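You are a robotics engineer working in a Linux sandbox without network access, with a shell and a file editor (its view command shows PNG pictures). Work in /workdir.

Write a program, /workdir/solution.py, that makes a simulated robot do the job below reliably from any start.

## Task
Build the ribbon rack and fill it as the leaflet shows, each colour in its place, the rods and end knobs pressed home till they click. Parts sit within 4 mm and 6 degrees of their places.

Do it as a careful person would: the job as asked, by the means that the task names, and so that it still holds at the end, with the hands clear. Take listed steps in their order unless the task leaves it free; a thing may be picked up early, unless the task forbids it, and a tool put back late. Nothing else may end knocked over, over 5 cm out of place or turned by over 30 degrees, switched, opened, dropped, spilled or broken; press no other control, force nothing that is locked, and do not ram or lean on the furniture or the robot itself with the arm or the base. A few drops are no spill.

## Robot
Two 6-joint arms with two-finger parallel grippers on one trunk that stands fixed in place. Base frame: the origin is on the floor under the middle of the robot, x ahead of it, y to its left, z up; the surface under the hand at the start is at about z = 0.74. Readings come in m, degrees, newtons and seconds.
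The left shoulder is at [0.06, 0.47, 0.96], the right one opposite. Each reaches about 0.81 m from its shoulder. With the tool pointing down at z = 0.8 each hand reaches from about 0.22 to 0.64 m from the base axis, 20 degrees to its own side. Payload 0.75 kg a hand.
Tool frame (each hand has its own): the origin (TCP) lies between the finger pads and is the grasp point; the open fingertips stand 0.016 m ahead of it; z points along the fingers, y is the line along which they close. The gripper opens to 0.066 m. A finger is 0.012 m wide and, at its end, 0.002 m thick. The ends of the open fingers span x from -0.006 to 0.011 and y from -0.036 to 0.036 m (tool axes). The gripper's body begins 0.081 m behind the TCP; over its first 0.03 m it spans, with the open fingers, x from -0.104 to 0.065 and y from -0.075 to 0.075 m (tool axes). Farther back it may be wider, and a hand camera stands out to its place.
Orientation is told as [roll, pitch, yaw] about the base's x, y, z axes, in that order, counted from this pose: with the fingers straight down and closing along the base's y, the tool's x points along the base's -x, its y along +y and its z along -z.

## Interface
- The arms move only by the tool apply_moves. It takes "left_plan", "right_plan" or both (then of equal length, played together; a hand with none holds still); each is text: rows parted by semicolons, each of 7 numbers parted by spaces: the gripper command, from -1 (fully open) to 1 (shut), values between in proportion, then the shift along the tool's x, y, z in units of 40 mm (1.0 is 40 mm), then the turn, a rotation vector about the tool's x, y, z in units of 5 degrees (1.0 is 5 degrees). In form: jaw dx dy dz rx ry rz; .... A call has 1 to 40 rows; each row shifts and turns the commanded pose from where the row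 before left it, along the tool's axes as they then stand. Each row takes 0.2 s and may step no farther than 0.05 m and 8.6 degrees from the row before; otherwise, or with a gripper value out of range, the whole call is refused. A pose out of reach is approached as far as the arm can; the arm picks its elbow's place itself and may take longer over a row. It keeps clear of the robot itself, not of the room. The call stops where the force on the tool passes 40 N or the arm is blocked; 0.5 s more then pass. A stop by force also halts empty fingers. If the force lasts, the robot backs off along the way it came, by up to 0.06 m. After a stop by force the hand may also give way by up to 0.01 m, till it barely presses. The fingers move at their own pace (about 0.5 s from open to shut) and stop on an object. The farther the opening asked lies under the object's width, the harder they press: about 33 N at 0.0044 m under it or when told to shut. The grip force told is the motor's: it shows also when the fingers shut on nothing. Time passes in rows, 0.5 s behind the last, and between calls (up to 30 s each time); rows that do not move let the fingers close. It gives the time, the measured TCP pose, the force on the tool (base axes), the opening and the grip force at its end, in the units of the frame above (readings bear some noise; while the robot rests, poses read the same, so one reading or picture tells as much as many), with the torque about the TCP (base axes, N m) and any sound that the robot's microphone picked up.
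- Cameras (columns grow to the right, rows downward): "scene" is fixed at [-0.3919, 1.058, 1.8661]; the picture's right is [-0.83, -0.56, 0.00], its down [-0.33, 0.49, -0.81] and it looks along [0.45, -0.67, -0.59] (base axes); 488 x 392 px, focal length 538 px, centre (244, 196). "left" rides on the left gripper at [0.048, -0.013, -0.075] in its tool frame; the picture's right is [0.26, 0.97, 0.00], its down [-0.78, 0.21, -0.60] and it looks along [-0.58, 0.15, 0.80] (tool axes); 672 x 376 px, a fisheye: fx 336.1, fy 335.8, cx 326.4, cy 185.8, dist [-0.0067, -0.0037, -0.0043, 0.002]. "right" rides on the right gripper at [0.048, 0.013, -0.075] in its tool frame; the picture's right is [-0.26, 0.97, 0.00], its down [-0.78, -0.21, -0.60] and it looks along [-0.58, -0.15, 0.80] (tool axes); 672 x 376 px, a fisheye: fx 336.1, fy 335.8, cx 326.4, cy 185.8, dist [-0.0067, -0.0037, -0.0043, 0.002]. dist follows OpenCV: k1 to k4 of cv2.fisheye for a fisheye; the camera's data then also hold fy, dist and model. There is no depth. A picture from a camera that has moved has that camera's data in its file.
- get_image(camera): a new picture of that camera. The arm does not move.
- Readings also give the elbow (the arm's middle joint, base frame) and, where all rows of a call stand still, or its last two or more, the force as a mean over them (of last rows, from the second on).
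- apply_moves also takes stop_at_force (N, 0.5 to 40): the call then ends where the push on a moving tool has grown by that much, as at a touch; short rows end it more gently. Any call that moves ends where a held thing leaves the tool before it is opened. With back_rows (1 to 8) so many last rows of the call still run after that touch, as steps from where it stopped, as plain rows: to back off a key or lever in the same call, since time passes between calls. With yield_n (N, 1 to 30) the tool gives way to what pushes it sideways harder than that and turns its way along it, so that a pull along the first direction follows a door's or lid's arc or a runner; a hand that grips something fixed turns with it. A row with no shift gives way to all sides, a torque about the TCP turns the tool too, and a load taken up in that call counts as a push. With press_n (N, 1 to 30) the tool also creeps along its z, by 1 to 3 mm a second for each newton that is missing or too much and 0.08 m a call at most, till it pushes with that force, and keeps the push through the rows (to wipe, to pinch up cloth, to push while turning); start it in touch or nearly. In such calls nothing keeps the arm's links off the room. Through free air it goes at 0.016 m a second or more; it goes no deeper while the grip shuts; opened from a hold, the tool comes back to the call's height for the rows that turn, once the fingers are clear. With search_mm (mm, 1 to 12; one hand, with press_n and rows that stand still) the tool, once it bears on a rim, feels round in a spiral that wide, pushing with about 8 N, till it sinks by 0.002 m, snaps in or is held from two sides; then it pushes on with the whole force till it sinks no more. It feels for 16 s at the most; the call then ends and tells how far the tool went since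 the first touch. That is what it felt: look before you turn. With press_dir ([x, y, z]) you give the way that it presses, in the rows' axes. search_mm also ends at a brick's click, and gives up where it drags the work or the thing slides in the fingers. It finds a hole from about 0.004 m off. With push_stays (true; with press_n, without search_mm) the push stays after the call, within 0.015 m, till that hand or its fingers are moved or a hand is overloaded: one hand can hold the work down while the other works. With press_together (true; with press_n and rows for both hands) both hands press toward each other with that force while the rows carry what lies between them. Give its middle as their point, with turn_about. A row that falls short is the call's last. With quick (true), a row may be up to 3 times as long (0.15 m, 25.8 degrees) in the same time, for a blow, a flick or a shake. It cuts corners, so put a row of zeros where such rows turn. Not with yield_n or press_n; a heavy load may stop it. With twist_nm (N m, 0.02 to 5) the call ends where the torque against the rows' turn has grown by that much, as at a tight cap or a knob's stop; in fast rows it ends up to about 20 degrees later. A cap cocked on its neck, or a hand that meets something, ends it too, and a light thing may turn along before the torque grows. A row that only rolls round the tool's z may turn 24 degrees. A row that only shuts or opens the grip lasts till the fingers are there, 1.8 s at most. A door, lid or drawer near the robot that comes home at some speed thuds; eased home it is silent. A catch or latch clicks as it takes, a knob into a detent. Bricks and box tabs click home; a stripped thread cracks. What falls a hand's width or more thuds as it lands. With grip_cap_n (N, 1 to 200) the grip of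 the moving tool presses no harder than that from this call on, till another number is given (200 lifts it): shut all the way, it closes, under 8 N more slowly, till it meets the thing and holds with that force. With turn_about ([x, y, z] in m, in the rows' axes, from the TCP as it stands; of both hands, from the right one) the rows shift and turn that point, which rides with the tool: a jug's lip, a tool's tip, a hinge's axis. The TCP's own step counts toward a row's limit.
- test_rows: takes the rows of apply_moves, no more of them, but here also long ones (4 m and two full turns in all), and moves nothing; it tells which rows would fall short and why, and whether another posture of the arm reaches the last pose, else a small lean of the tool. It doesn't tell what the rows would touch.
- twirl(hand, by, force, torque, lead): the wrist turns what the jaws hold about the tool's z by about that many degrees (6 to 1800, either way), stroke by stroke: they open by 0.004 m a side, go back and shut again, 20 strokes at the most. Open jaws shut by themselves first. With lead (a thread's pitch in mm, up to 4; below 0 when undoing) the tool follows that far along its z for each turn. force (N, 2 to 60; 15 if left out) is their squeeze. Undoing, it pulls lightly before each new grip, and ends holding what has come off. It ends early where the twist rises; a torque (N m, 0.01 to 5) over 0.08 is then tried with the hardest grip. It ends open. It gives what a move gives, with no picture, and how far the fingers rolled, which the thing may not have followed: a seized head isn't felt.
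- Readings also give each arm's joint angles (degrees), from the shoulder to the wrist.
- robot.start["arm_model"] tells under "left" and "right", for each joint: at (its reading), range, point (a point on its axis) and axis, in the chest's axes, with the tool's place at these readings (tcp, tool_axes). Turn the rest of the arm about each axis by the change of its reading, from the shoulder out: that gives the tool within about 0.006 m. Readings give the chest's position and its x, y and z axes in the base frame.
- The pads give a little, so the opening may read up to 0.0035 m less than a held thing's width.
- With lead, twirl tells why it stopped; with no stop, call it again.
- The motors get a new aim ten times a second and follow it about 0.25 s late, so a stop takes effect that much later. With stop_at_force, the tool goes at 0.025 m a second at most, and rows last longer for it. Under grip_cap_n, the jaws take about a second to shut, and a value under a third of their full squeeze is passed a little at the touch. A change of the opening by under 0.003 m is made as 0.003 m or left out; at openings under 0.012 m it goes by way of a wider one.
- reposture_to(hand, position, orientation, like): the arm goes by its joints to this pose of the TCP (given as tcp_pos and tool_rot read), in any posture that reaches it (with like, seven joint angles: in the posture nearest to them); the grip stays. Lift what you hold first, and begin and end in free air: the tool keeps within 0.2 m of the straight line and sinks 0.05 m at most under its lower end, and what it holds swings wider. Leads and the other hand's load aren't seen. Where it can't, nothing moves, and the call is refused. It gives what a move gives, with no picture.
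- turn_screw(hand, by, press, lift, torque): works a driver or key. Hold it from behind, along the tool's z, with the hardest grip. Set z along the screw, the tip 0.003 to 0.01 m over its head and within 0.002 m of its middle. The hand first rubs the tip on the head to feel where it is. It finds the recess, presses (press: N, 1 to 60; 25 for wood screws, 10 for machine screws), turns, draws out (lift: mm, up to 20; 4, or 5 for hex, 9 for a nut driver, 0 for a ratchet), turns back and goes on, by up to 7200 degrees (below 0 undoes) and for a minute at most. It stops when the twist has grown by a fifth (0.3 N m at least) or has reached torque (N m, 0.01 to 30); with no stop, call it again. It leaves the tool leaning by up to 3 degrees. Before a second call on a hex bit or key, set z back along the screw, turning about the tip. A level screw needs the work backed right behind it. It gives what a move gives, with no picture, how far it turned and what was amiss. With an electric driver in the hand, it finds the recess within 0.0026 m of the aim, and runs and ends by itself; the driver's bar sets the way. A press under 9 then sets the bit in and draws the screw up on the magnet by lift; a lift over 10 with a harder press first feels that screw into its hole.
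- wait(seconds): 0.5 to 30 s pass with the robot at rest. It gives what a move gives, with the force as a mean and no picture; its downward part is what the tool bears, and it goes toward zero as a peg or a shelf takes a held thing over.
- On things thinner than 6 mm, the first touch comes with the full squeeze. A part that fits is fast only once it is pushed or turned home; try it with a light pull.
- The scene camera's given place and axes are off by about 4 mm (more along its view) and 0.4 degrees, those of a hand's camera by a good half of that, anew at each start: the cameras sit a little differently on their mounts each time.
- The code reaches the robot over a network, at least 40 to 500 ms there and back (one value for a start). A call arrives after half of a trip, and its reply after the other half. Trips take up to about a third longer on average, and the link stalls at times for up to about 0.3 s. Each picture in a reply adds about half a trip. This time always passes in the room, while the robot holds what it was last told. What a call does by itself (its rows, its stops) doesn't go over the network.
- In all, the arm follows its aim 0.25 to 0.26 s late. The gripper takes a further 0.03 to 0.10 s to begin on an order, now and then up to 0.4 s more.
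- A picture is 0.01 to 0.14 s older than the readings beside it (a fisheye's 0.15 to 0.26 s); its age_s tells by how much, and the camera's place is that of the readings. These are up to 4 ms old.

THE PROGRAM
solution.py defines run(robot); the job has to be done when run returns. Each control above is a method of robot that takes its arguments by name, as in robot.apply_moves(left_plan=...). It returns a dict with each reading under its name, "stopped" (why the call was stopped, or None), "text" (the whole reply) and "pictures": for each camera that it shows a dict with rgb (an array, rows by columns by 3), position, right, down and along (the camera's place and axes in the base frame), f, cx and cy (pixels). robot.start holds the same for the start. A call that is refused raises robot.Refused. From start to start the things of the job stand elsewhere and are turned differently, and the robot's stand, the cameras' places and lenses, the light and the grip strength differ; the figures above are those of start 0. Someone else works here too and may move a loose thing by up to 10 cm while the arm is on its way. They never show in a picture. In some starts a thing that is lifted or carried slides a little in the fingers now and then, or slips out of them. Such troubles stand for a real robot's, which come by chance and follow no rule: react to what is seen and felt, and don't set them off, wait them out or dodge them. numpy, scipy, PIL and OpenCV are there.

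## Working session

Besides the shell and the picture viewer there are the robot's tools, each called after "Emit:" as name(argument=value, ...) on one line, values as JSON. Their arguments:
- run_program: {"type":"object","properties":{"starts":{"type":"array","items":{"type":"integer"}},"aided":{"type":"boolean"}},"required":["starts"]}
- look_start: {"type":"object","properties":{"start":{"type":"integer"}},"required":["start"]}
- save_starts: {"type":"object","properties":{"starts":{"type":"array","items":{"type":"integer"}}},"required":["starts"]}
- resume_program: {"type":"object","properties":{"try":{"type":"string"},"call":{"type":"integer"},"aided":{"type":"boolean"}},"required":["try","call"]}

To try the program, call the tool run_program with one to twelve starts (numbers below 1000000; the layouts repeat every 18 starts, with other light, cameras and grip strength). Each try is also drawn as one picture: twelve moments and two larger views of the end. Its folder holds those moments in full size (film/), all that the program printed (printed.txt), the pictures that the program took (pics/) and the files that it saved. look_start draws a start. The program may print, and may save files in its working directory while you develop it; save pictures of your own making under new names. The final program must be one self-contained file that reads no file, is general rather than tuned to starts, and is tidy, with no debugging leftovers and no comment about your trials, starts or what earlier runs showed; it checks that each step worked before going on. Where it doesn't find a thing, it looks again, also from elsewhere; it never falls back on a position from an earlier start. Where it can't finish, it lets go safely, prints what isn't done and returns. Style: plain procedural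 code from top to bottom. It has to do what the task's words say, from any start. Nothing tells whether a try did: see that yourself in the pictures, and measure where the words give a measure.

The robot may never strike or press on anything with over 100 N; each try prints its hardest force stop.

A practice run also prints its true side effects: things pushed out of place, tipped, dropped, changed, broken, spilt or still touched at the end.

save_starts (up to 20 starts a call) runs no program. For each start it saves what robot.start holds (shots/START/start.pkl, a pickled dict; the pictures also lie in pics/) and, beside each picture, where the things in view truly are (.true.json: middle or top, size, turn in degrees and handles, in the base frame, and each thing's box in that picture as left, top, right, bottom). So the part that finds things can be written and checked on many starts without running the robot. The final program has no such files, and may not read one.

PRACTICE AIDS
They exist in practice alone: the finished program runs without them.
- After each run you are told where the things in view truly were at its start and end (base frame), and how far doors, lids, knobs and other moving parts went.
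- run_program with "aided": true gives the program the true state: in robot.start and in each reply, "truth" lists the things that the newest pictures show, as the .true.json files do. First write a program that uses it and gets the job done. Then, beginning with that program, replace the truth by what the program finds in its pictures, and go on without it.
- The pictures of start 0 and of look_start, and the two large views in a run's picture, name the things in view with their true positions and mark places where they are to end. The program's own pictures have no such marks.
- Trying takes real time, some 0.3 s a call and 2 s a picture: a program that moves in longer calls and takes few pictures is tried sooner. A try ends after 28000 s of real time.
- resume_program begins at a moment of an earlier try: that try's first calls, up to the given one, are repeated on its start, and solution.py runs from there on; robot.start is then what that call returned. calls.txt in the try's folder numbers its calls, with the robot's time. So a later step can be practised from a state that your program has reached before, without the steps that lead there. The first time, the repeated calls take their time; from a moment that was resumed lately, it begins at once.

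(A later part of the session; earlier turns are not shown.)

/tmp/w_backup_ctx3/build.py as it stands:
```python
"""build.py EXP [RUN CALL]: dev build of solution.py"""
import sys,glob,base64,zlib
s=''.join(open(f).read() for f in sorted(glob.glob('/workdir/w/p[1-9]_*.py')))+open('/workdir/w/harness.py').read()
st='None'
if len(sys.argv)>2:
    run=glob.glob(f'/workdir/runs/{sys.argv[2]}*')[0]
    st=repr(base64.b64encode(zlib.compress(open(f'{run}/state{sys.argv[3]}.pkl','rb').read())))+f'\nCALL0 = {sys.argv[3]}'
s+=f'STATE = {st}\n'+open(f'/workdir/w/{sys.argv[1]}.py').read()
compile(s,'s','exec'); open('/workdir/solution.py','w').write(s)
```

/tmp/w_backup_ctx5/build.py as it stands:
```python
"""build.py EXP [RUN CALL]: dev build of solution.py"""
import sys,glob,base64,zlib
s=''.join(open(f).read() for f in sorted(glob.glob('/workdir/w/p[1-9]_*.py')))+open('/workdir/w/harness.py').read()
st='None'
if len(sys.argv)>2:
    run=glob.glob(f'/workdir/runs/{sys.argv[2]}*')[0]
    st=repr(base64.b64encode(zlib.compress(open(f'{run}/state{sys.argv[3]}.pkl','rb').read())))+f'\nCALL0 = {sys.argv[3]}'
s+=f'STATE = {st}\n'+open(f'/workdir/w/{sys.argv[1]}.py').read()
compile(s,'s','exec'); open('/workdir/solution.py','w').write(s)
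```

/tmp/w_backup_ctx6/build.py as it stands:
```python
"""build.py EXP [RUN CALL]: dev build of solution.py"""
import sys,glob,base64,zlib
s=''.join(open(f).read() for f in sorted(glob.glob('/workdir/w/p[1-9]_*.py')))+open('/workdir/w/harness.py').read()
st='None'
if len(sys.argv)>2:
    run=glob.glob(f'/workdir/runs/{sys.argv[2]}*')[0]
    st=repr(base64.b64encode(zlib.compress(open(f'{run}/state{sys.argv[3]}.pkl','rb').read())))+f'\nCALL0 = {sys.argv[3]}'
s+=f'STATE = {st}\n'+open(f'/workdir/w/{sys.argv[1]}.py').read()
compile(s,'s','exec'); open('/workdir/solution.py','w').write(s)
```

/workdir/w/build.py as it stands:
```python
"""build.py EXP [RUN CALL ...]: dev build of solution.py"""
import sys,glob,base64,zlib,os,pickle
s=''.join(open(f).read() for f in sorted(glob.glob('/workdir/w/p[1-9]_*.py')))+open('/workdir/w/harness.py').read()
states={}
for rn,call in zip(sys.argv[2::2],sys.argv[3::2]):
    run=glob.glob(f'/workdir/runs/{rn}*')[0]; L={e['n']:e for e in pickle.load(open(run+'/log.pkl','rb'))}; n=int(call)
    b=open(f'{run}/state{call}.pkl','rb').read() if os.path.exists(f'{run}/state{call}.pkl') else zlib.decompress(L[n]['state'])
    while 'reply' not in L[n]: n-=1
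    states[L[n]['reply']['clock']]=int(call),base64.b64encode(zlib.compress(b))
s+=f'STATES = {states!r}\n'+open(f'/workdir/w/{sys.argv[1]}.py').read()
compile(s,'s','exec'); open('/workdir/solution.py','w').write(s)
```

Emit:
run_program(starts=[446,447,450,453,454,455,456,459,460,461,452,458])

```text
start 446: the program ran to its end; ended at 1069 s after 647 calls; force stops 0; side effects: none; picture: runs/060_start446/film.png
truly, at the start (base frame, m): rack base middle [0.49, 0.028, 0.754], turned -84.0 degrees; rack upright middle [0.453, 0.46, 0.828], turned 4.0 degrees; ribbon spool middle [0.429, -0.229, 0.774], turned -2.0 degrees; ribbon spool middle [0.525, -0.289, 0.774], turned -2.0 degrees; ribbon spool middle [0.331, -0.226, 0.774], turned -2.0 degrees; ribbon spool middle [0.529, -0.177, 0.774], turned -2.0 degrees; ribbon spool middle [0.425, -0.341, 0.774], turned -2.0 degrees; ribbon spool middle [0.329, -0.282, 0.774], turned -2.0 degrees; ribbon spool middle [0.527, -0.233, 0.774], turned -2.0 degrees; ribbon spool middle [0.328, -0.338, 0.774], turned -2.0 degrees; ribbon spool middle [0.431, -0.174, 0.774], turned -2.0 degrees; ribbon spool middle [0.523, -0.345, 0.774], turned -2.0 degrees; ribbon spool middle [0.333, -0.17, 0.774], turned -2.0 degrees; ribbon spool middle [0.427, -0.285, 0.774], turned -2.0 degrees; guide bar middle [0.341, 0.269, 0.764], turned 58.0 degrees; long rod middle [0.579, 0.354, 0.762], turned 4.0 degrees
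truly, at the end (base frame, m): rack base middle [0.409, 0.002, 0.754], turned -85.0 degrees; rack upright middle [0.418, 0.077, 0.828], turned 5.0 degrees; ribbon spool middle [0.348, 0.043, 0.807], turned -175.0 degrees; ribbon spool middle [0.349, 0.025, 0.807], turned 5.0 degrees; ribbon spool middle [0.351, 0.007, 0.807], turned 5.0 degrees; ribbon spool middle [0.352, -0.011, 0.807], turned 5.0 degrees; ribbon spool middle [0.354, -0.029, 0.806], turned 5.0 degrees; ribbon spool middle [0.419, 0.049, 0.843], turned -175.0 degrees; ribbon spool middle [0.424, -0.005, 0.842], turned -175.0 degrees; ribbon spool middle [0.423, 0.013, 0.842], turned 4.0 degrees; ribbon spool middle [0.421, 0.031, 0.842], turned -176.0 degrees; ribbon spool middle [0.494, 0.018, 0.877], turned 4.0 degrees; ribbon spool middle [0.494, 0.036, 0.877], turned 4.0 degrees; ribbon spool middle [0.491, 0.054, 0.878], turned 5.0 degrees; guide bar middle [0.305, -0.017, 0.776], turned -85.0 degrees; end knob middle [0.356, -0.049, 0.808], turned -174.0 degrees
The rack is built and filled.
calls 647 real 2352

start 447: the program ran to its end; ended at 1170 s after 689 calls; force stops 0; side effects: none; picture: runs/060_start447/film.png
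truly, at the start (base frame, m): rack base middle [0.428, -0.127, 0.754], turned -89.0 degrees; rack upright middle [0.434, 0.275, 0.828], turned 11.0 degrees; ribbon spool middle [0.453, -0.402, 0.774], turned -8.0 degrees; ribbon spool middle [0.542, -0.471, 0.774], turned -8.0 degrees; ribbon spool middle [0.356, -0.389, 0.774], turned -8.0 degrees; ribbon spool middle [0.558, -0.36, 0.774], turned -8.0 degrees; ribbon spool middle [0.438, -0.513, 0.774], turned -8.0 degrees; ribbon spool middle [0.348, -0.444, 0.774], turned -8.0 degrees; ribbon spool middle [0.55, -0.416, 0.774], turned -8.0 degrees; ribbon spool middle [0.341, -0.5, 0.774], turned -8.0 degrees; ribbon spool middle [0.461, -0.347, 0.774], turned -8.0 degrees; ribbon spool middle [0.535, -0.527, 0.774], turned -8.0 degrees; ribbon spool middle [0.364, -0.333, 0.774], turned -8.0 degrees; ribbon spool middle [0.445, -0.458, 0.774], turned -8.0 degrees; guide bar middle [0.33, 0.059, 0.76], turned 141.0 degrees; long rod middle [0.573, 0.186, 0.762], turned 11.0 degrees
truly, at the end (base frame, m): rack base middle [0.384, -0.103, 0.754], turned -88.0 degrees; rack upright middle [0.396, -0.029, 0.828], turned 2.0 degrees; ribbon spool middle [0.326, -0.059, 0.807], turned -178.0 degrees; ribbon spool middle [0.326, -0.077, 0.807], turned 2.0 degrees; ribbon spool middle [0.327, -0.095, 0.807], turned 2.0 degrees; ribbon spool middle [0.327, -0.113, 0.807], turned 2.0 degrees; ribbon spool middle [0.329, -0.132, 0.806], turned 2.0 degrees; ribbon spool middle [0.397, -0.058, 0.842], turned -178.0 degrees; ribbon spool middle [0.399, -0.112, 0.841], turned -178.0 degrees; ribbon spool middle [0.399, -0.093, 0.842], turned 2.0 degrees; ribbon spool middle [0.398, -0.075, 0.842], turned -178.0 degrees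; ribbon spool middle [0.471, -0.091, 0.877], turned 3.0 degrees; ribbon spool middle [0.47, -0.073, 0.877], turned 2.0 degrees; ribbon spool middle [0.469, -0.055, 0.877], turned 2.0 degrees; guide bar middle [0.28, -0.117, 0.776], turned 93.0 degrees; end knob middle [0.329, -0.152, 0.808], turned -173.0 degrees
The rack is built and filled.
calls 689 real 2608

start 450: the program ran to its end; ended at 1150 s after 638 calls; force stops 0; side effects: none; picture: runs/060_start450/film.png
truly, at the start (base frame, m): rack base middle [0.453, -0.111, 0.754], turned -103.0 degrees; rack upright middle [0.458, 0.303, 0.828], turned -3.0 degrees; ribbon spool middle [0.446, -0.364, 0.774], turned -3.0 degrees; ribbon spool middle [0.541, -0.425, 0.774], turned -3.0 degrees; ribbon spool middle [0.348, -0.359, 0.774], turned -3.0 degrees; ribbon spool middle [0.546, -0.313, 0.774], turned -3.0 degrees; ribbon spool middle [0.44, -0.476, 0.774], turned -3.0 degrees; ribbon spool middle [0.345, -0.415, 0.774], turned -3.0 degrees; ribbon spool middle [0.544, -0.369, 0.774], turned -3.0 degrees; ribbon spool middle [0.342, -0.471, 0.774], turned -3.0 degrees; ribbon spool middle [0.449, -0.308, 0.774], turned -3.0 degrees; ribbon spool middle [0.538, -0.481, 0.774], turned -3.0 degrees; ribbon spool middle [0.351, -0.303, 0.774], turned -3.0 degrees; ribbon spool middle [0.443, -0.42, 0.774], turned -3.0 degrees; guide bar middle [0.335, 0.163, 0.766], turned -132.0 degrees; long rod middle [0.572, 0.183, 0.762], turned -3.0 degrees
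truly, at the end (base frame, m): rack base middle [0.393, -0.052, 0.754], turned -99.0 degrees; rack upright middle [0.419, 0.019, 0.828], turned -9.0 degrees; ribbon spool middle [0.344, 0.004, 0.807], turned 171.0 degrees; ribbon spool middle [0.34, -0.014, 0.807], turned -9.0 degrees; ribbon spool middle [0.338, -0.031, 0.807], turned -9.0 degrees; ribbon spool middle [0.335, -0.05, 0.807], turned -9.0 degrees; ribbon spool middle [0.332, -0.068, 0.806], turned -10.0 degrees; ribbon spool middle [0.415, -0.007, 0.843], turned 171.0 degrees; ribbon spool middle [0.406, -0.061, 0.842], turned -9.0 degrees; ribbon spool middle [0.409, -0.043, 0.842], turned -9.0 degrees; ribbon spool middle [0.412, -0.025, 0.842], turned -9.0 degrees; ribbon spool middle [0.48, -0.056, 0.877], turned -8.0 degrees; ribbon spool middle [0.482, -0.038, 0.877], turned 171.0 degrees; ribbon spool middle [0.485, -0.02, 0.877], turned 171.0 degrees; guide bar middle [0.287, -0.045, 0.776], turned 81.0 degrees; end knob middle [0.329, -0.089, 0.808], turned 179.0 degrees
The rack is built and filled.
calls 638 real 2550

start 453: the program ran to its end; ended at 1053 s after 630 calls; force stops 0; side effects: none; picture: runs/060_start453/film.png
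truly, at the start (base frame, m): rack base middle [0.427, -0.083, 0.754], turned -24.0 degrees; rack upright middle [0.451, 0.335, 0.828], turned -1.0 degrees; ribbon spool middle [0.438, -0.375, 0.774], turned 4.0 degrees; ribbon spool middle [0.54, -0.424, 0.774], turned 4.0 degrees; ribbon spool middle [0.34, -0.382, 0.774], turned 4.0 degrees; ribbon spool middle [0.532, -0.312, 0.774], turned 4.0 degrees; ribbon spool middle [0.446, -0.487, 0.774], turned 4.0 degrees; ribbon spool middle [0.344, -0.438, 0.774], turned 4.0 degrees; ribbon spool middle [0.536, -0.368, 0.774], turned 4.0 degrees; ribbon spool middle [0.348, -0.494, 0.774], turned 4.0 degrees; ribbon spool middle [0.434, -0.319, 0.774], turned 4.0 degrees; ribbon spool middle [0.544, -0.479, 0.774], turned 4.0 degrees; ribbon spool middle [0.336, -0.326, 0.774], turned 4.0 degrees; ribbon spool middle [0.442, -0.431, 0.774], turned 4.0 degrees; guide bar middle [0.331, 0.253, 0.766], turned -55.0 degrees; long rod middle [0.568, 0.219, 0.762], turned -1.0 degrees
truly, at the end (base frame, m): rack base middle [0.384, -0.04, 0.754], turned -106.0 degrees; rack upright middle [0.418, 0.027, 0.828], turned -16.0 degrees; ribbon spool middle [0.342, 0.021, 0.807], turned -16.0 degrees; ribbon spool middle [0.337, 0.004, 0.807], turned -16.0 degrees; ribbon spool middle [0.332, -0.013, 0.807], turned 164.0 degrees; ribbon spool middle [0.327, -0.031, 0.807], turned -16.0 degrees; ribbon spool middle [0.322, -0.049, 0.806], turned -15.0 degrees; ribbon spool middle [0.411, 0.001, 0.843], turned 164.0 degrees; ribbon spool middle [0.397, -0.051, 0.842], turned 165.0 degrees; ribbon spool middle [0.401, -0.034, 0.842], turned -16.0 degrees; ribbon spool middle [0.406, -0.016, 0.842], turned -16.0 degrees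; ribbon spool middle [0.47, -0.055, 0.877], turned 165.0 degrees; ribbon spool middle [0.475, -0.038, 0.877], turned 165.0 degrees; ribbon spool middle [0.479, -0.02, 0.877], turned -16.0 degrees; guide bar middle [0.28, -0.021, 0.776], turned 74.0 degrees; long rod middle [0.333, -0.009, 0.809], turned -26.0 degrees
The rack is built and filled.
calls 630 real 2375

start 454: the program ran to its end; ended at 1034 s after 627 calls; force stops 0; side effects: none; picture: runs/060_start454/film.png
truly, at the start (base frame, m): rack base middle [0.475, -0.083, 0.754], turned -91.0 degrees; rack upright middle [0.516, 0.37, 0.828], turned 0.0 degrees; ribbon spool middle [0.487, -0.324, 0.774], turned -8.0 degrees; ribbon spool middle [0.577, -0.392, 0.774], turned -8.0 degrees; ribbon spool middle [0.39, -0.311, 0.774], turned -8.0 degrees; ribbon spool middle [0.592, -0.281, 0.774], turned -8.0 degrees; ribbon spool middle [0.472, -0.435, 0.774], turned -8.0 degrees; ribbon spool middle [0.383, -0.366, 0.774], turned -8.0 degrees; ribbon spool middle [0.584, -0.336, 0.774], turned -8.0 degrees; ribbon spool middle [0.375, -0.422, 0.774], turned -8.0 degrees; ribbon spool middle [0.495, -0.268, 0.774], turned -8.0 degrees; ribbon spool middle [0.57, -0.447, 0.774], turned -8.0 degrees; ribbon spool middle [0.397, -0.255, 0.774], turned -8.0 degrees; ribbon spool middle [0.48, -0.379, 0.774], turned -8.0 degrees; guide bar middle [0.355, 0.213, 0.763], turned -75.0 degrees; long rod middle [0.636, 0.256, 0.762], turned 0.0 degrees
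truly, at the end (base frame, m): rack base middle [0.424, -0.062, 0.754], turned -95.0 degrees; rack upright middle [0.446, 0.01, 0.828], turned -5.0 degrees; ribbon spool middle [0.371, -0.009, 0.808], turned -7.0 degrees; ribbon spool middle [0.37, -0.027, 0.807], turned -6.0 degrees; ribbon spool middle [0.368, -0.045, 0.807], turned -5.0 degrees; ribbon spool middle [0.366, -0.063, 0.807], turned -5.0 degrees; ribbon spool middle [0.365, -0.081, 0.806], turned -5.0 degrees; ribbon spool middle [0.443, -0.017, 0.842], turned 174.0 degrees; ribbon spool middle [0.438, -0.071, 0.842], turned 174.0 degrees; ribbon spool middle [0.439, -0.053, 0.842], turned -6.0 degrees; ribbon spool middle [0.441, -0.035, 0.842], turned -6.0 degrees; ribbon spool middle [0.512, -0.062, 0.877], turned -5.0 degrees; ribbon spool middle [0.513, -0.043, 0.877], turned -6.0 degrees; ribbon spool middle [0.514, -0.025, 0.877], turned -6.0 degrees; guide bar middle [0.318, -0.062, 0.776], turned -95.0 degrees; end knob middle [0.363, -0.103, 0.808], turned 180.0 degrees
The rack is built and filled.
calls 627 real 2322

start 455: the program ran to its end; ended at 1295 s after 661 calls; force stops 0; side effects: none; picture: runs/060_start455/film.png
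truly, at the start (base frame, m): rack base middle [0.389, -0.001, 0.754], turned -169.0 degrees; rack upright middle [0.416, 0.42, 0.828], turned 0.0 degrees; ribbon spool middle [0.417, -0.286, 0.774], turned 3.0 degrees; ribbon spool middle [0.518, -0.338, 0.774], turned 3.0 degrees; ribbon spool middle [0.319, -0.29, 0.774], turned 3.0 degrees; ribbon spool middle [0.513, -0.226, 0.774], turned 3.0 degrees; ribbon spool middle [0.422, -0.398, 0.774], turned 3.0 degrees; ribbon spool middle [0.322, -0.346, 0.774], turned 3.0 degrees; ribbon spool middle [0.515, -0.282, 0.774], turned 3.0 degrees; ribbon spool middle [0.324, -0.402, 0.774], turned 3.0 degrees; ribbon spool middle [0.415, -0.23, 0.774], turned 3.0 degrees; ribbon spool middle [0.52, -0.393, 0.774], turned 3.0 degrees; ribbon spool middle [0.317, -0.234, 0.774], turned 3.0 degrees; ribbon spool middle [0.42, -0.342, 0.774], turned 3.0 degrees; guide bar middle [0.261, 0.222, 0.763], turned 72.0 degrees; long rod middle [0.536, 0.306, 0.762], turned 0.0 degrees
truly, at the end (base frame, m): rack base middle [0.384, -0.05, 0.754], turned -94.0 degrees; rack upright middle [0.404, 0.023, 0.828], turned -4.0 degrees; ribbon spool middle [0.331, 0.001, 0.807], turned 176.0 degrees; ribbon spool middle [0.33, -0.017, 0.807], turned -4.0 degrees; ribbon spool middle [0.328, -0.035, 0.807], turned -4.0 degrees; ribbon spool middle [0.327, -0.053, 0.807], turned -4.0 degrees; ribbon spool middle [0.326, -0.073, 0.806], turned -4.0 degrees; ribbon spool middle [0.402, -0.005, 0.843], turned 176.0 degrees; ribbon spool middle [0.399, -0.059, 0.842], turned 176.0 degrees; ribbon spool middle [0.4, -0.041, 0.842], turned -4.0 degrees; ribbon spool middle [0.401, -0.023, 0.842], turned 176.0 degrees; ribbon spool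 middle [0.472, -0.046, 0.877], turned -3.0 degrees; ribbon spool middle [0.473, -0.028, 0.877], turned -4.0 degrees; ribbon spool middle [0.474, -0.01, 0.877], turned -4.0 degrees; guide bar middle [0.279, -0.053, 0.776], turned 87.0 degrees; end knob middle [0.325, -0.093, 0.808], turned 178.0 degrees
The rack is built and filled.
calls 661 real 2839

start 456: the program ran to its end; ended at 1305 s after 645 calls; force stops 0; side effects: none; picture: runs/060_start456/film.png
truly, at the start (base frame, m): rack base middle [0.434, -0.023, 0.754], turned -103.0 degrees; rack upright middle [0.448, 0.394, 0.828], turned 3.0 degrees; ribbon spool middle [0.459, -0.285, 0.774], turned -2.0 degrees; ribbon spool middle [0.554, -0.345, 0.774], turned -2.0 degrees; ribbon spool middle [0.361, -0.281, 0.774], turned -2.0 degrees; ribbon spool middle [0.559, -0.233, 0.774], turned -2.0 degrees; ribbon spool middle [0.454, -0.397, 0.774], turned -2.0 degrees; ribbon spool middle [0.358, -0.337, 0.774], turned -2.0 degrees; ribbon spool middle [0.557, -0.289, 0.774], turned -2.0 degrees; ribbon spool middle [0.356, -0.393, 0.774], turned -2.0 degrees; ribbon spool middle [0.461, -0.229, 0.774], turned -2.0 degrees; ribbon spool middle [0.552, -0.4, 0.774], turned -2.0 degrees; ribbon spool middle [0.363, -0.225, 0.774], turned -2.0 degrees; ribbon spool middle [0.456, -0.341, 0.774], turned -2.0 degrees; guide bar middle [0.317, 0.39, 0.763], turned -79.0 degrees; long rod middle [0.572, 0.285, 0.762], turned 3.0 degrees
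truly, at the end (base frame, m): rack base middle [0.385, -0.042, 0.754], turned -98.0 degrees; rack upright middle [0.411, 0.029, 0.828], turned -8.0 degrees; ribbon spool middle [0.336, 0.013, 0.807], turned -9.0 degrees; ribbon spool middle [0.334, -0.005, 0.807], turned -9.0 degrees; ribbon spool middle [0.33, -0.023, 0.807], turned 172.0 degrees; ribbon spool middle [0.328, -0.04, 0.807], turned 172.0 degrees; ribbon spool middle [0.326, -0.059, 0.806], turned -8.0 degrees; ribbon spool middle [0.407, 0.003, 0.842], turned 172.0 degrees; ribbon spool middle [0.399, -0.051, 0.842], turned -8.0 degrees; ribbon spool middle [0.403, -0.033, 0.842], turned -8.0 degrees; ribbon spool middle [0.404, -0.015, 0.842], turned 172.0 degrees; ribbon spool middle [0.474, -0.044, 0.877], turned -8.0 degrees; ribbon spool middle [0.476, -0.026, 0.877], turned -9.0 degrees; ribbon spool middle [0.478, -0.008, 0.878], turned 172.0 degrees; guide bar middle [0.28, -0.037, 0.776], turned -98.0 degrees; end knob middle [0.323, -0.08, 0.808], turned 173.0 degrees
The rack is built and filled.
calls 645 real 2837

start 459: the program ran to its end; ended at 1220 s after 609 calls; force stops 0; side effects: none; picture: runs/060_start459/film.png
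truly, at the start (base frame, m): rack base middle [0.471, -0.061, 0.754], turned -88.0 degrees; rack upright middle [0.467, 0.356, 0.828], turned -2.0 degrees; ribbon spool middle [0.455, -0.313, 0.774], turned 5.0 degrees; ribbon spool middle [0.558, -0.359, 0.774], turned 5.0 degrees; ribbon spool middle [0.357, -0.322, 0.774], turned 5.0 degrees; ribbon spool middle [0.547, -0.248, 0.774], turned 5.0 degrees; ribbon spool middle [0.465, -0.424, 0.774], turned 5.0 degrees; ribbon spool middle [0.362, -0.377, 0.774], turned 5.0 degrees; ribbon spool middle [0.552, -0.303, 0.774], turned 5.0 degrees; ribbon spool middle [0.368, -0.433, 0.774], turned 5.0 degrees; ribbon spool middle [0.45, -0.257, 0.774], turned 5.0 degrees; ribbon spool middle [0.563, -0.415, 0.774], turned 5.0 degrees; ribbon spool middle [0.352, -0.266, 0.774], turned 5.0 degrees; ribbon spool middle [0.46, -0.368, 0.774], turned 5.0 degrees; guide bar middle [0.332, 0.169, 0.76], turned 118.0 degrees; long rod middle [0.582, 0.238, 0.762], turned -2.0 degrees
truly, at the end (base frame, m): rack base middle [0.395, -0.055, 0.754], turned -99.0 degrees; rack upright middle [0.421, 0.016, 0.828], turned -9.0 degrees; ribbon spool middle [0.346, 0.001, 0.807], turned -9.0 degrees; ribbon spool middle [0.342, -0.017, 0.807], turned -9.0 degrees; ribbon spool middle [0.34, -0.035, 0.807], turned -9.0 degrees; ribbon spool middle [0.337, -0.052, 0.807], turned 171.0 degrees; ribbon spool middle [0.336, -0.07, 0.806], turned -8.0 degrees; ribbon spool middle [0.416, -0.01, 0.842], turned 171.0 degrees; ribbon spool middle [0.408, -0.065, 0.842], turned -9.0 degrees; ribbon spool middle [0.411, -0.046, 0.842], turned -9.0 degrees; ribbon spool middle [0.414, -0.028, 0.842], turned 171.0 degrees; ribbon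 spool middle [0.482, -0.058, 0.877], turned -9.0 degrees; ribbon spool middle [0.485, -0.041, 0.877], turned -9.0 degrees; ribbon spool middle [0.487, -0.023, 0.877], turned -9.0 degrees; guide bar middle [0.29, -0.049, 0.776], turned -98.0 degrees; end knob middle [0.332, -0.093, 0.808], turned 177.0 degrees
The rack is built and filled.
calls 609 real 2564

start 460: the program ran to its end; ended at 1088 s after 638 calls; force stops 0; side effects: none; picture: runs/060_start460/film.png
truly, at the start (base frame, m): rack base middle [0.477, -0.037, 0.754], turned -66.0 degrees; rack upright middle [0.51, 0.387, 0.828], turned 0.0 degrees; ribbon spool middle [0.485, -0.336, 0.774], turned -3.0 degrees; ribbon spool middle [0.58, -0.396, 0.774], turned -3.0 degrees; ribbon spool middle [0.387, -0.331, 0.774], turned -3.0 degrees; ribbon spool middle [0.585, -0.284, 0.774], turned -3.0 degrees; ribbon spool middle [0.479, -0.448, 0.774], turned -3.0 degrees; ribbon spool middle [0.384, -0.387, 0.774], turned -3.0 degrees; ribbon spool middle [0.582, -0.34, 0.774], turned -3.0 degrees; ribbon spool middle [0.381, -0.443, 0.774], turned -3.0 degrees; ribbon spool middle [0.487, -0.28, 0.774], turned -3.0 degrees; ribbon spool middle [0.577, -0.452, 0.774], turned -3.0 degrees; ribbon spool middle [0.389, -0.275, 0.774], turned -3.0 degrees; ribbon spool middle [0.482, -0.392, 0.774], turned -3.0 degrees; guide bar middle [0.381, 0.333, 0.766], turned -95.0 degrees; long rod middle [0.63, 0.273, 0.762], turned 0.0 degrees
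truly, at the end (base frame, m): rack base middle [0.419, -0.033, 0.754], turned -98.0 degrees; rack upright middle [0.445, 0.038, 0.828], turned -8.0 degrees; ribbon spool middle [0.37, 0.022, 0.807], turned -9.0 degrees; ribbon spool middle [0.367, 0.004, 0.807], turned -9.0 degrees; ribbon spool middle [0.364, -0.014, 0.807], turned -9.0 degrees; ribbon spool middle [0.362, -0.032, 0.806], turned -8.0 degrees; ribbon spool middle [0.359, -0.051, 0.806], turned -8.0 degrees; ribbon spool middle [0.441, 0.011, 0.843], turned 172.0 degrees; ribbon spool middle [0.433, -0.042, 0.841], turned -9.0 degrees; ribbon spool middle [0.436, -0.024, 0.842], turned 172.0 degrees; ribbon spool middle [0.438, -0.006, 0.842], turned -9.0 degrees; ribbon spool middle [0.507, -0.037, 0.877], turned -8.0 degrees; ribbon spool middle [0.509, -0.019, 0.877], turned -9.0 degrees; ribbon spool middle [0.511, -0.001, 0.877], turned -9.0 degrees; guide bar middle [0.314, -0.027, 0.776], turned -98.0 degrees; end knob middle [0.356, -0.071, 0.808], turned 169.0 degrees
The rack is built and filled.
calls 638 real 2562

start 461: the program ran to its end; ended at 1051 s after 636 calls; force stops 0; side effects: none; picture: runs/060_start461/film.png
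truly, at the start (base frame, m): rack base middle [0.464, -0.067, 0.754], turned -98.0 degrees; rack upright middle [0.456, 0.379, 0.828], turned 1.0 degrees; ribbon spool middle [0.473, -0.308, 0.774], turned 0.0 degrees; ribbon spool middle [0.572, -0.363, 0.774], turned 0.0 degrees; ribbon spool middle [0.375, -0.308, 0.774], turned 0.0 degrees; ribbon spool middle [0.571, -0.251, 0.774], turned 0.0 degrees; ribbon spool middle [0.474, -0.42, 0.774], turned 0.0 degrees; ribbon spool middle [0.376, -0.364, 0.774], turned 0.0 degrees; ribbon spool middle [0.571, -0.307, 0.774], turned 0.0 degrees; ribbon spool middle [0.376, -0.42, 0.774], turned 0.0 degrees; ribbon spool middle [0.473, -0.252, 0.774], turned 0.0 degrees; ribbon spool middle [0.572, -0.419, 0.774], turned 0.0 degrees; ribbon spool middle [0.375, -0.252, 0.774], turned 0.0 degrees; ribbon spool middle [0.474, -0.364, 0.774], turned 0.0 degrees; guide bar middle [0.329, 0.199, 0.763], turned -39.0 degrees; long rod middle [0.577, 0.267, 0.762], turned 1.0 degrees
truly, at the end (base frame, m): rack base middle [0.39, -0.043, 0.754], turned -95.0 degrees; rack upright middle [0.413, 0.03, 0.828], turned -5.0 degrees; ribbon spool middle [0.339, 0.01, 0.807], turned -6.0 degrees; ribbon spool middle [0.337, -0.008, 0.807], turned -6.0 degrees; ribbon spool middle [0.334, -0.027, 0.807], turned -6.0 degrees; ribbon spool middle [0.333, -0.045, 0.807], turned -6.0 degrees; ribbon spool middle [0.332, -0.063, 0.806], turned -5.0 degrees; ribbon spool middle [0.41, 0.003, 0.842], turned 174.0 degrees; ribbon spool middle [0.404, -0.051, 0.842], turned -6.0 degrees; ribbon spool middle [0.406, -0.033, 0.842], turned -6.0 degrees; ribbon spool middle [0.409, -0.015, 0.842], turned 174.0 degrees; ribbon spool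 middle [0.478, -0.042, 0.877], turned -5.0 degrees; ribbon spool middle [0.48, -0.024, 0.877], turned -6.0 degrees; ribbon spool middle [0.481, -0.006, 0.877], turned -6.0 degrees; guide bar middle [0.285, -0.042, 0.776], turned 85.0 degrees; end knob middle [0.33, -0.084, 0.808], turned -179.0 degrees
The rack is built and filled.
calls 636 real 2483

start 452: the program ran to its end; ended at 1120 s after 645 calls; force stops 0; side effects: none; picture: runs/060_start452/film.png
truly, at the start (base frame, m): rack base middle [0.438, -0.009, 0.754], turned 100.0 degrees; rack upright middle [0.466, 0.37, 0.828], turned 0.0 degrees; ribbon spool middle [0.442, -0.31, 0.774], turned 8.0 degrees; ribbon spool middle [0.546, -0.352, 0.774], turned 8.0 degrees; ribbon spool middle [0.345, -0.323, 0.774], turned 8.0 degrees; ribbon spool middle [0.531, -0.241, 0.774], turned 8.0 degrees; ribbon spool middle [0.457, -0.421, 0.774], turned 8.0 degrees; ribbon spool middle [0.352, -0.378, 0.774], turned 8.0 degrees; ribbon spool middle [0.539, -0.297, 0.774], turned 8.0 degrees; ribbon spool middle [0.359, -0.434, 0.774], turned 8.0 degrees; ribbon spool middle [0.434, -0.254, 0.774], turned 8.0 degrees; ribbon spool middle [0.554, -0.408, 0.774], turned 8.0 degrees; ribbon spool middle [0.337, -0.267, 0.774], turned 8.0 degrees; ribbon spool middle [0.449, -0.365, 0.774], turned 8.0 degrees; guide bar middle [0.314, 0.312, 0.753], turned 86.0 degrees; long rod middle [0.586, 0.256, 0.762], turned 0.0 degrees
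truly, at the end (base frame, m): rack base middle [0.397, -0.046, 0.754], turned -99.0 degrees; rack upright middle [0.424, 0.024, 0.828], turned -9.0 degrees; ribbon spool middle [0.349, 0.009, 0.808], turned -11.0 degrees; ribbon spool middle [0.345, -0.009, 0.807], turned -10.0 degrees; ribbon spool middle [0.342, -0.026, 0.807], turned 170.0 degrees; ribbon spool middle [0.339, -0.045, 0.807], turned 171.0 degrees; ribbon spool middle [0.337, -0.063, 0.806], turned -9.0 degrees; ribbon spool middle [0.419, -0.004, 0.842], turned 171.0 degrees; ribbon spool middle [0.41, -0.058, 0.842], turned 171.0 degrees; ribbon spool middle [0.414, -0.04, 0.842], turned -10.0 degrees; ribbon spool middle [0.416, -0.022, 0.842], turned 171.0 degrees; ribbon spool middle [0.485, -0.052, 0.877], turned -9.0 degrees; ribbon spool middle [0.488, -0.034, 0.877], turned -9.0 degrees; ribbon spool middle [0.49, -0.016, 0.877], turned -9.0 degrees; guide bar middle [0.292, -0.04, 0.776], turned -99.0 degrees; end knob middle [0.334, -0.084, 0.808], turned -10.0 degrees
base: the base is not where it was
The rack is built and filled.
calls 645 real 2495

start 458: the program ran to its end; ended at 1163 s after 644 calls; force stops 0; side effects: none; picture: runs/060_start458/film.png
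truly, at the start (base frame, m): rack base middle [0.461, -0.036, 0.754], turned -73.0 degrees; rack upright middle [0.457, 0.393, 0.828], turned -12.0 degrees; ribbon spool middle [0.449, -0.323, 0.774], turned 5.0 degrees; ribbon spool middle [0.552, -0.37, 0.774], turned 5.0 degrees; ribbon spool middle [0.352, -0.333, 0.774], turned 5.0 degrees; ribbon spool middle [0.542, -0.258, 0.774], turned 5.0 degrees; ribbon spool middle [0.46, -0.435, 0.774], turned 5.0 degrees; ribbon spool middle [0.357, -0.388, 0.774], turned 5.0 degrees; ribbon spool middle [0.547, -0.314, 0.774], turned 5.0 degrees; ribbon spool middle [0.363, -0.444, 0.774], turned 5.0 degrees; ribbon spool middle [0.444, -0.268, 0.774], turned 5.0 degrees; ribbon spool middle [0.558, -0.426, 0.774], turned 5.0 degrees; ribbon spool middle [0.347, -0.277, 0.774], turned 5.0 degrees; ribbon spool middle [0.455, -0.379, 0.774], turned 5.0 degrees; guide bar middle [0.303, 0.325, 0.763], turned 54.0 degrees; long rod middle [0.55, 0.257, 0.762], turned -12.0 degrees
truly, at the end (base frame, m): rack base middle [0.407, -0.034, 0.754], turned -102.0 degrees; rack upright middle [0.437, 0.035, 0.828], turned -12.0 degrees; ribbon spool middle [0.361, 0.023, 0.807], turned -12.0 degrees; ribbon spool middle [0.357, 0.006, 0.807], turned -12.0 degrees; ribbon spool middle [0.353, -0.012, 0.807], turned -12.0 degrees; ribbon spool middle [0.349, -0.03, 0.807], turned 168.0 degrees; ribbon spool middle [0.345, -0.049, 0.806], turned -11.0 degrees; ribbon spool middle [0.43, 0.007, 0.842], turned 168.0 degrees; ribbon spool middle [0.419, -0.046, 0.842], turned -12.0 degrees; ribbon spool middle [0.424, -0.029, 0.842], turned -12.0 degrees; ribbon spool middle [0.428, -0.011, 0.842], turned 168.0 degrees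; ribbon spool middle [0.494, -0.044, 0.877], turned 168.0 degrees; ribbon spool middle [0.498, -0.026, 0.877], turned 168.0 degrees; ribbon spool middle [0.501, -0.009, 0.877], turned -12.0 degrees; guide bar middle [0.302, -0.022, 0.776], turned 78.0 degrees; long rod middle [0.355, -0.007, 0.809], turned 166.0 degrees
bar: the bar is not where it was
The rack is built and filled.
calls 644 real 2482
```

View /workdir/runs/060_start456/film.png

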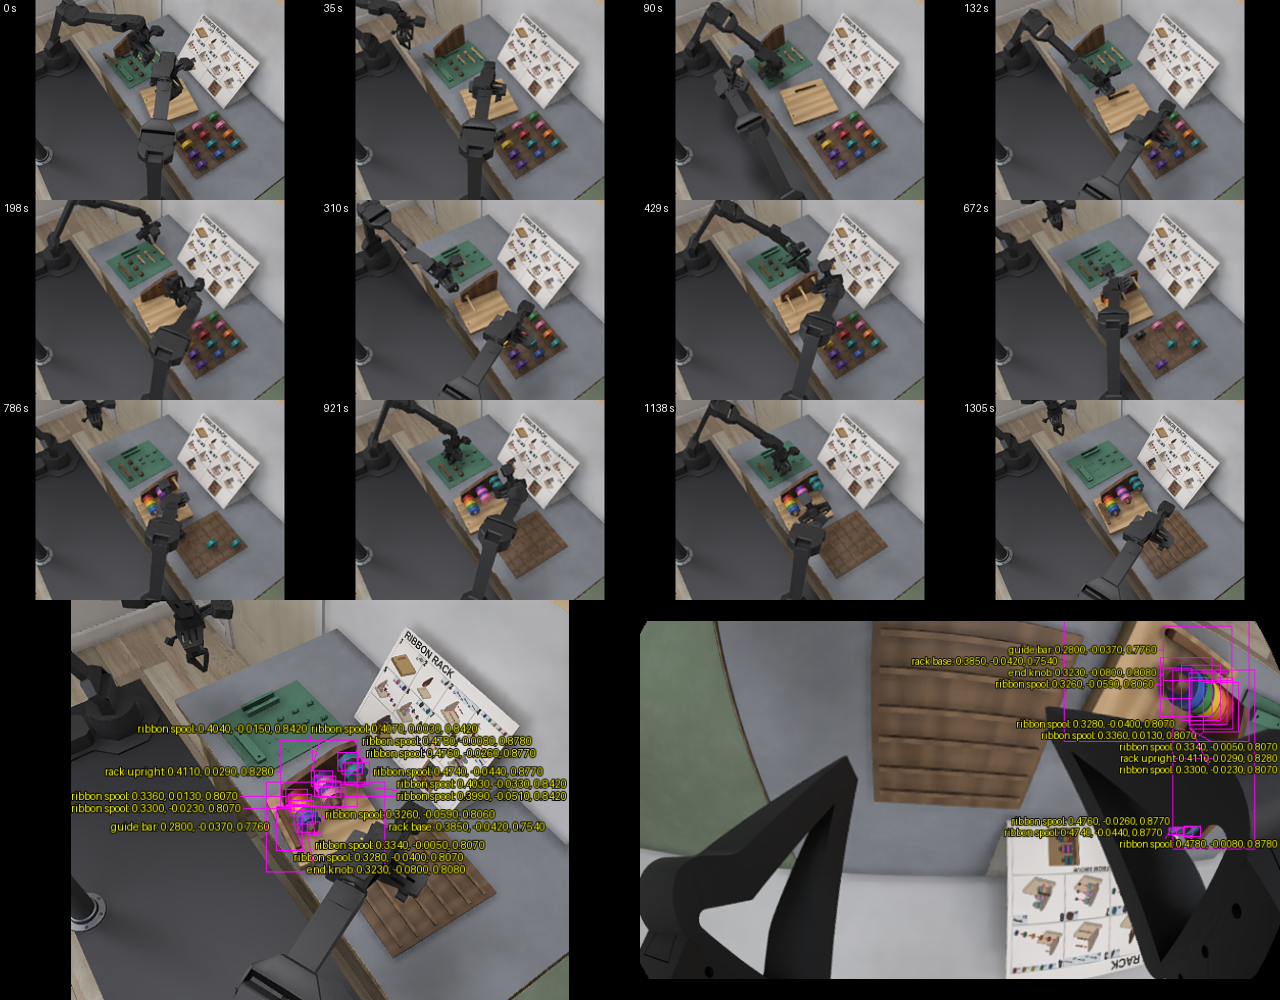

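```bash
cd /workdir; for s in 446 447 450 453 454 455 456 459 460 461 452 458; do echo -n "$s: "; grep -cE "TROUBLE" runs/060_start$s/log.txt | tr '\n' ' '; grep -c "wiggled" runs/060_start$s/log.txt | tr '\n' ' '; grep -E "heard" runs/060_start$s/log.txt | sed 's/.*heard//' | sort | uniq -c | tr '\n' ';' | cut -c1-250; echo; done; grep -E "==|step|TROUBLE|bar" runs/060_start458/log.txt | tail -42 | cut -c1-160 | grep -E "==|step|TROUBLE|try bar"
```

```text
446: 0 1       6 : snap;

447: 0 1       6 : snap;

450: 0 1       6 : snap;

453: 0 2       6 : snap;

454: 0 1       6 : snap;

455: 0 3       6 : snap;

456: 0 4       6 : snap;

459: 0 2       6 : snap;

460: 0 5       6 : snap;

461: 0 0       6 : snap;

452: 0 0       6 : snap;

458: 1 4       6 : snap;

== held knob 3 call 540
== done knob 3 call 582
step left bar merit 0.33 G [ -8. -32.  -0.  49.  94.  94.] q [ -0.  19. 140.  57.  38.  -6.]
TROUBLE bar the bar is not where it was
  #594 l see try bar 8 [ 294.  344.  752. -115.   28.  108.] all 119/0.96 mat:106/1.00 base:16/1.00 bar:119/0.96 up:15/1.00
  #596 l see try bar 13 [ 294.  345.  753. -115.   30.  109.] all 236/0.96 mat:76/1.00 base:9/0.44 bar:118/0.98
step left bar merit 0.36 G [-10.  14.   0.  49.  94.  94.] q [  7.  24. 136.  52.  45.  21.]
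step right bar merit 0.29 G [  0.  57.   8. 114. 114. -24.] q [  46.   16.   88.   28.   51. -110.]
== held bar call 613
== done bar call 637
== end call 644
```

```bash
cd /workdir/w; python3 final.py; cp /workdir/solution.py /workdir/bak/ctx16/final_b.py; cp p*.py /workdir/bak/ctx16/; python3 build.py full; df -h /workdir | tail -1
```

```text
unused: ['run'] twice: []
free_hands UNDEFINED {'robot'}
2486 lines; longest 128 over 130: 0
/dev/vda        252G   16G   66G  20% /
```

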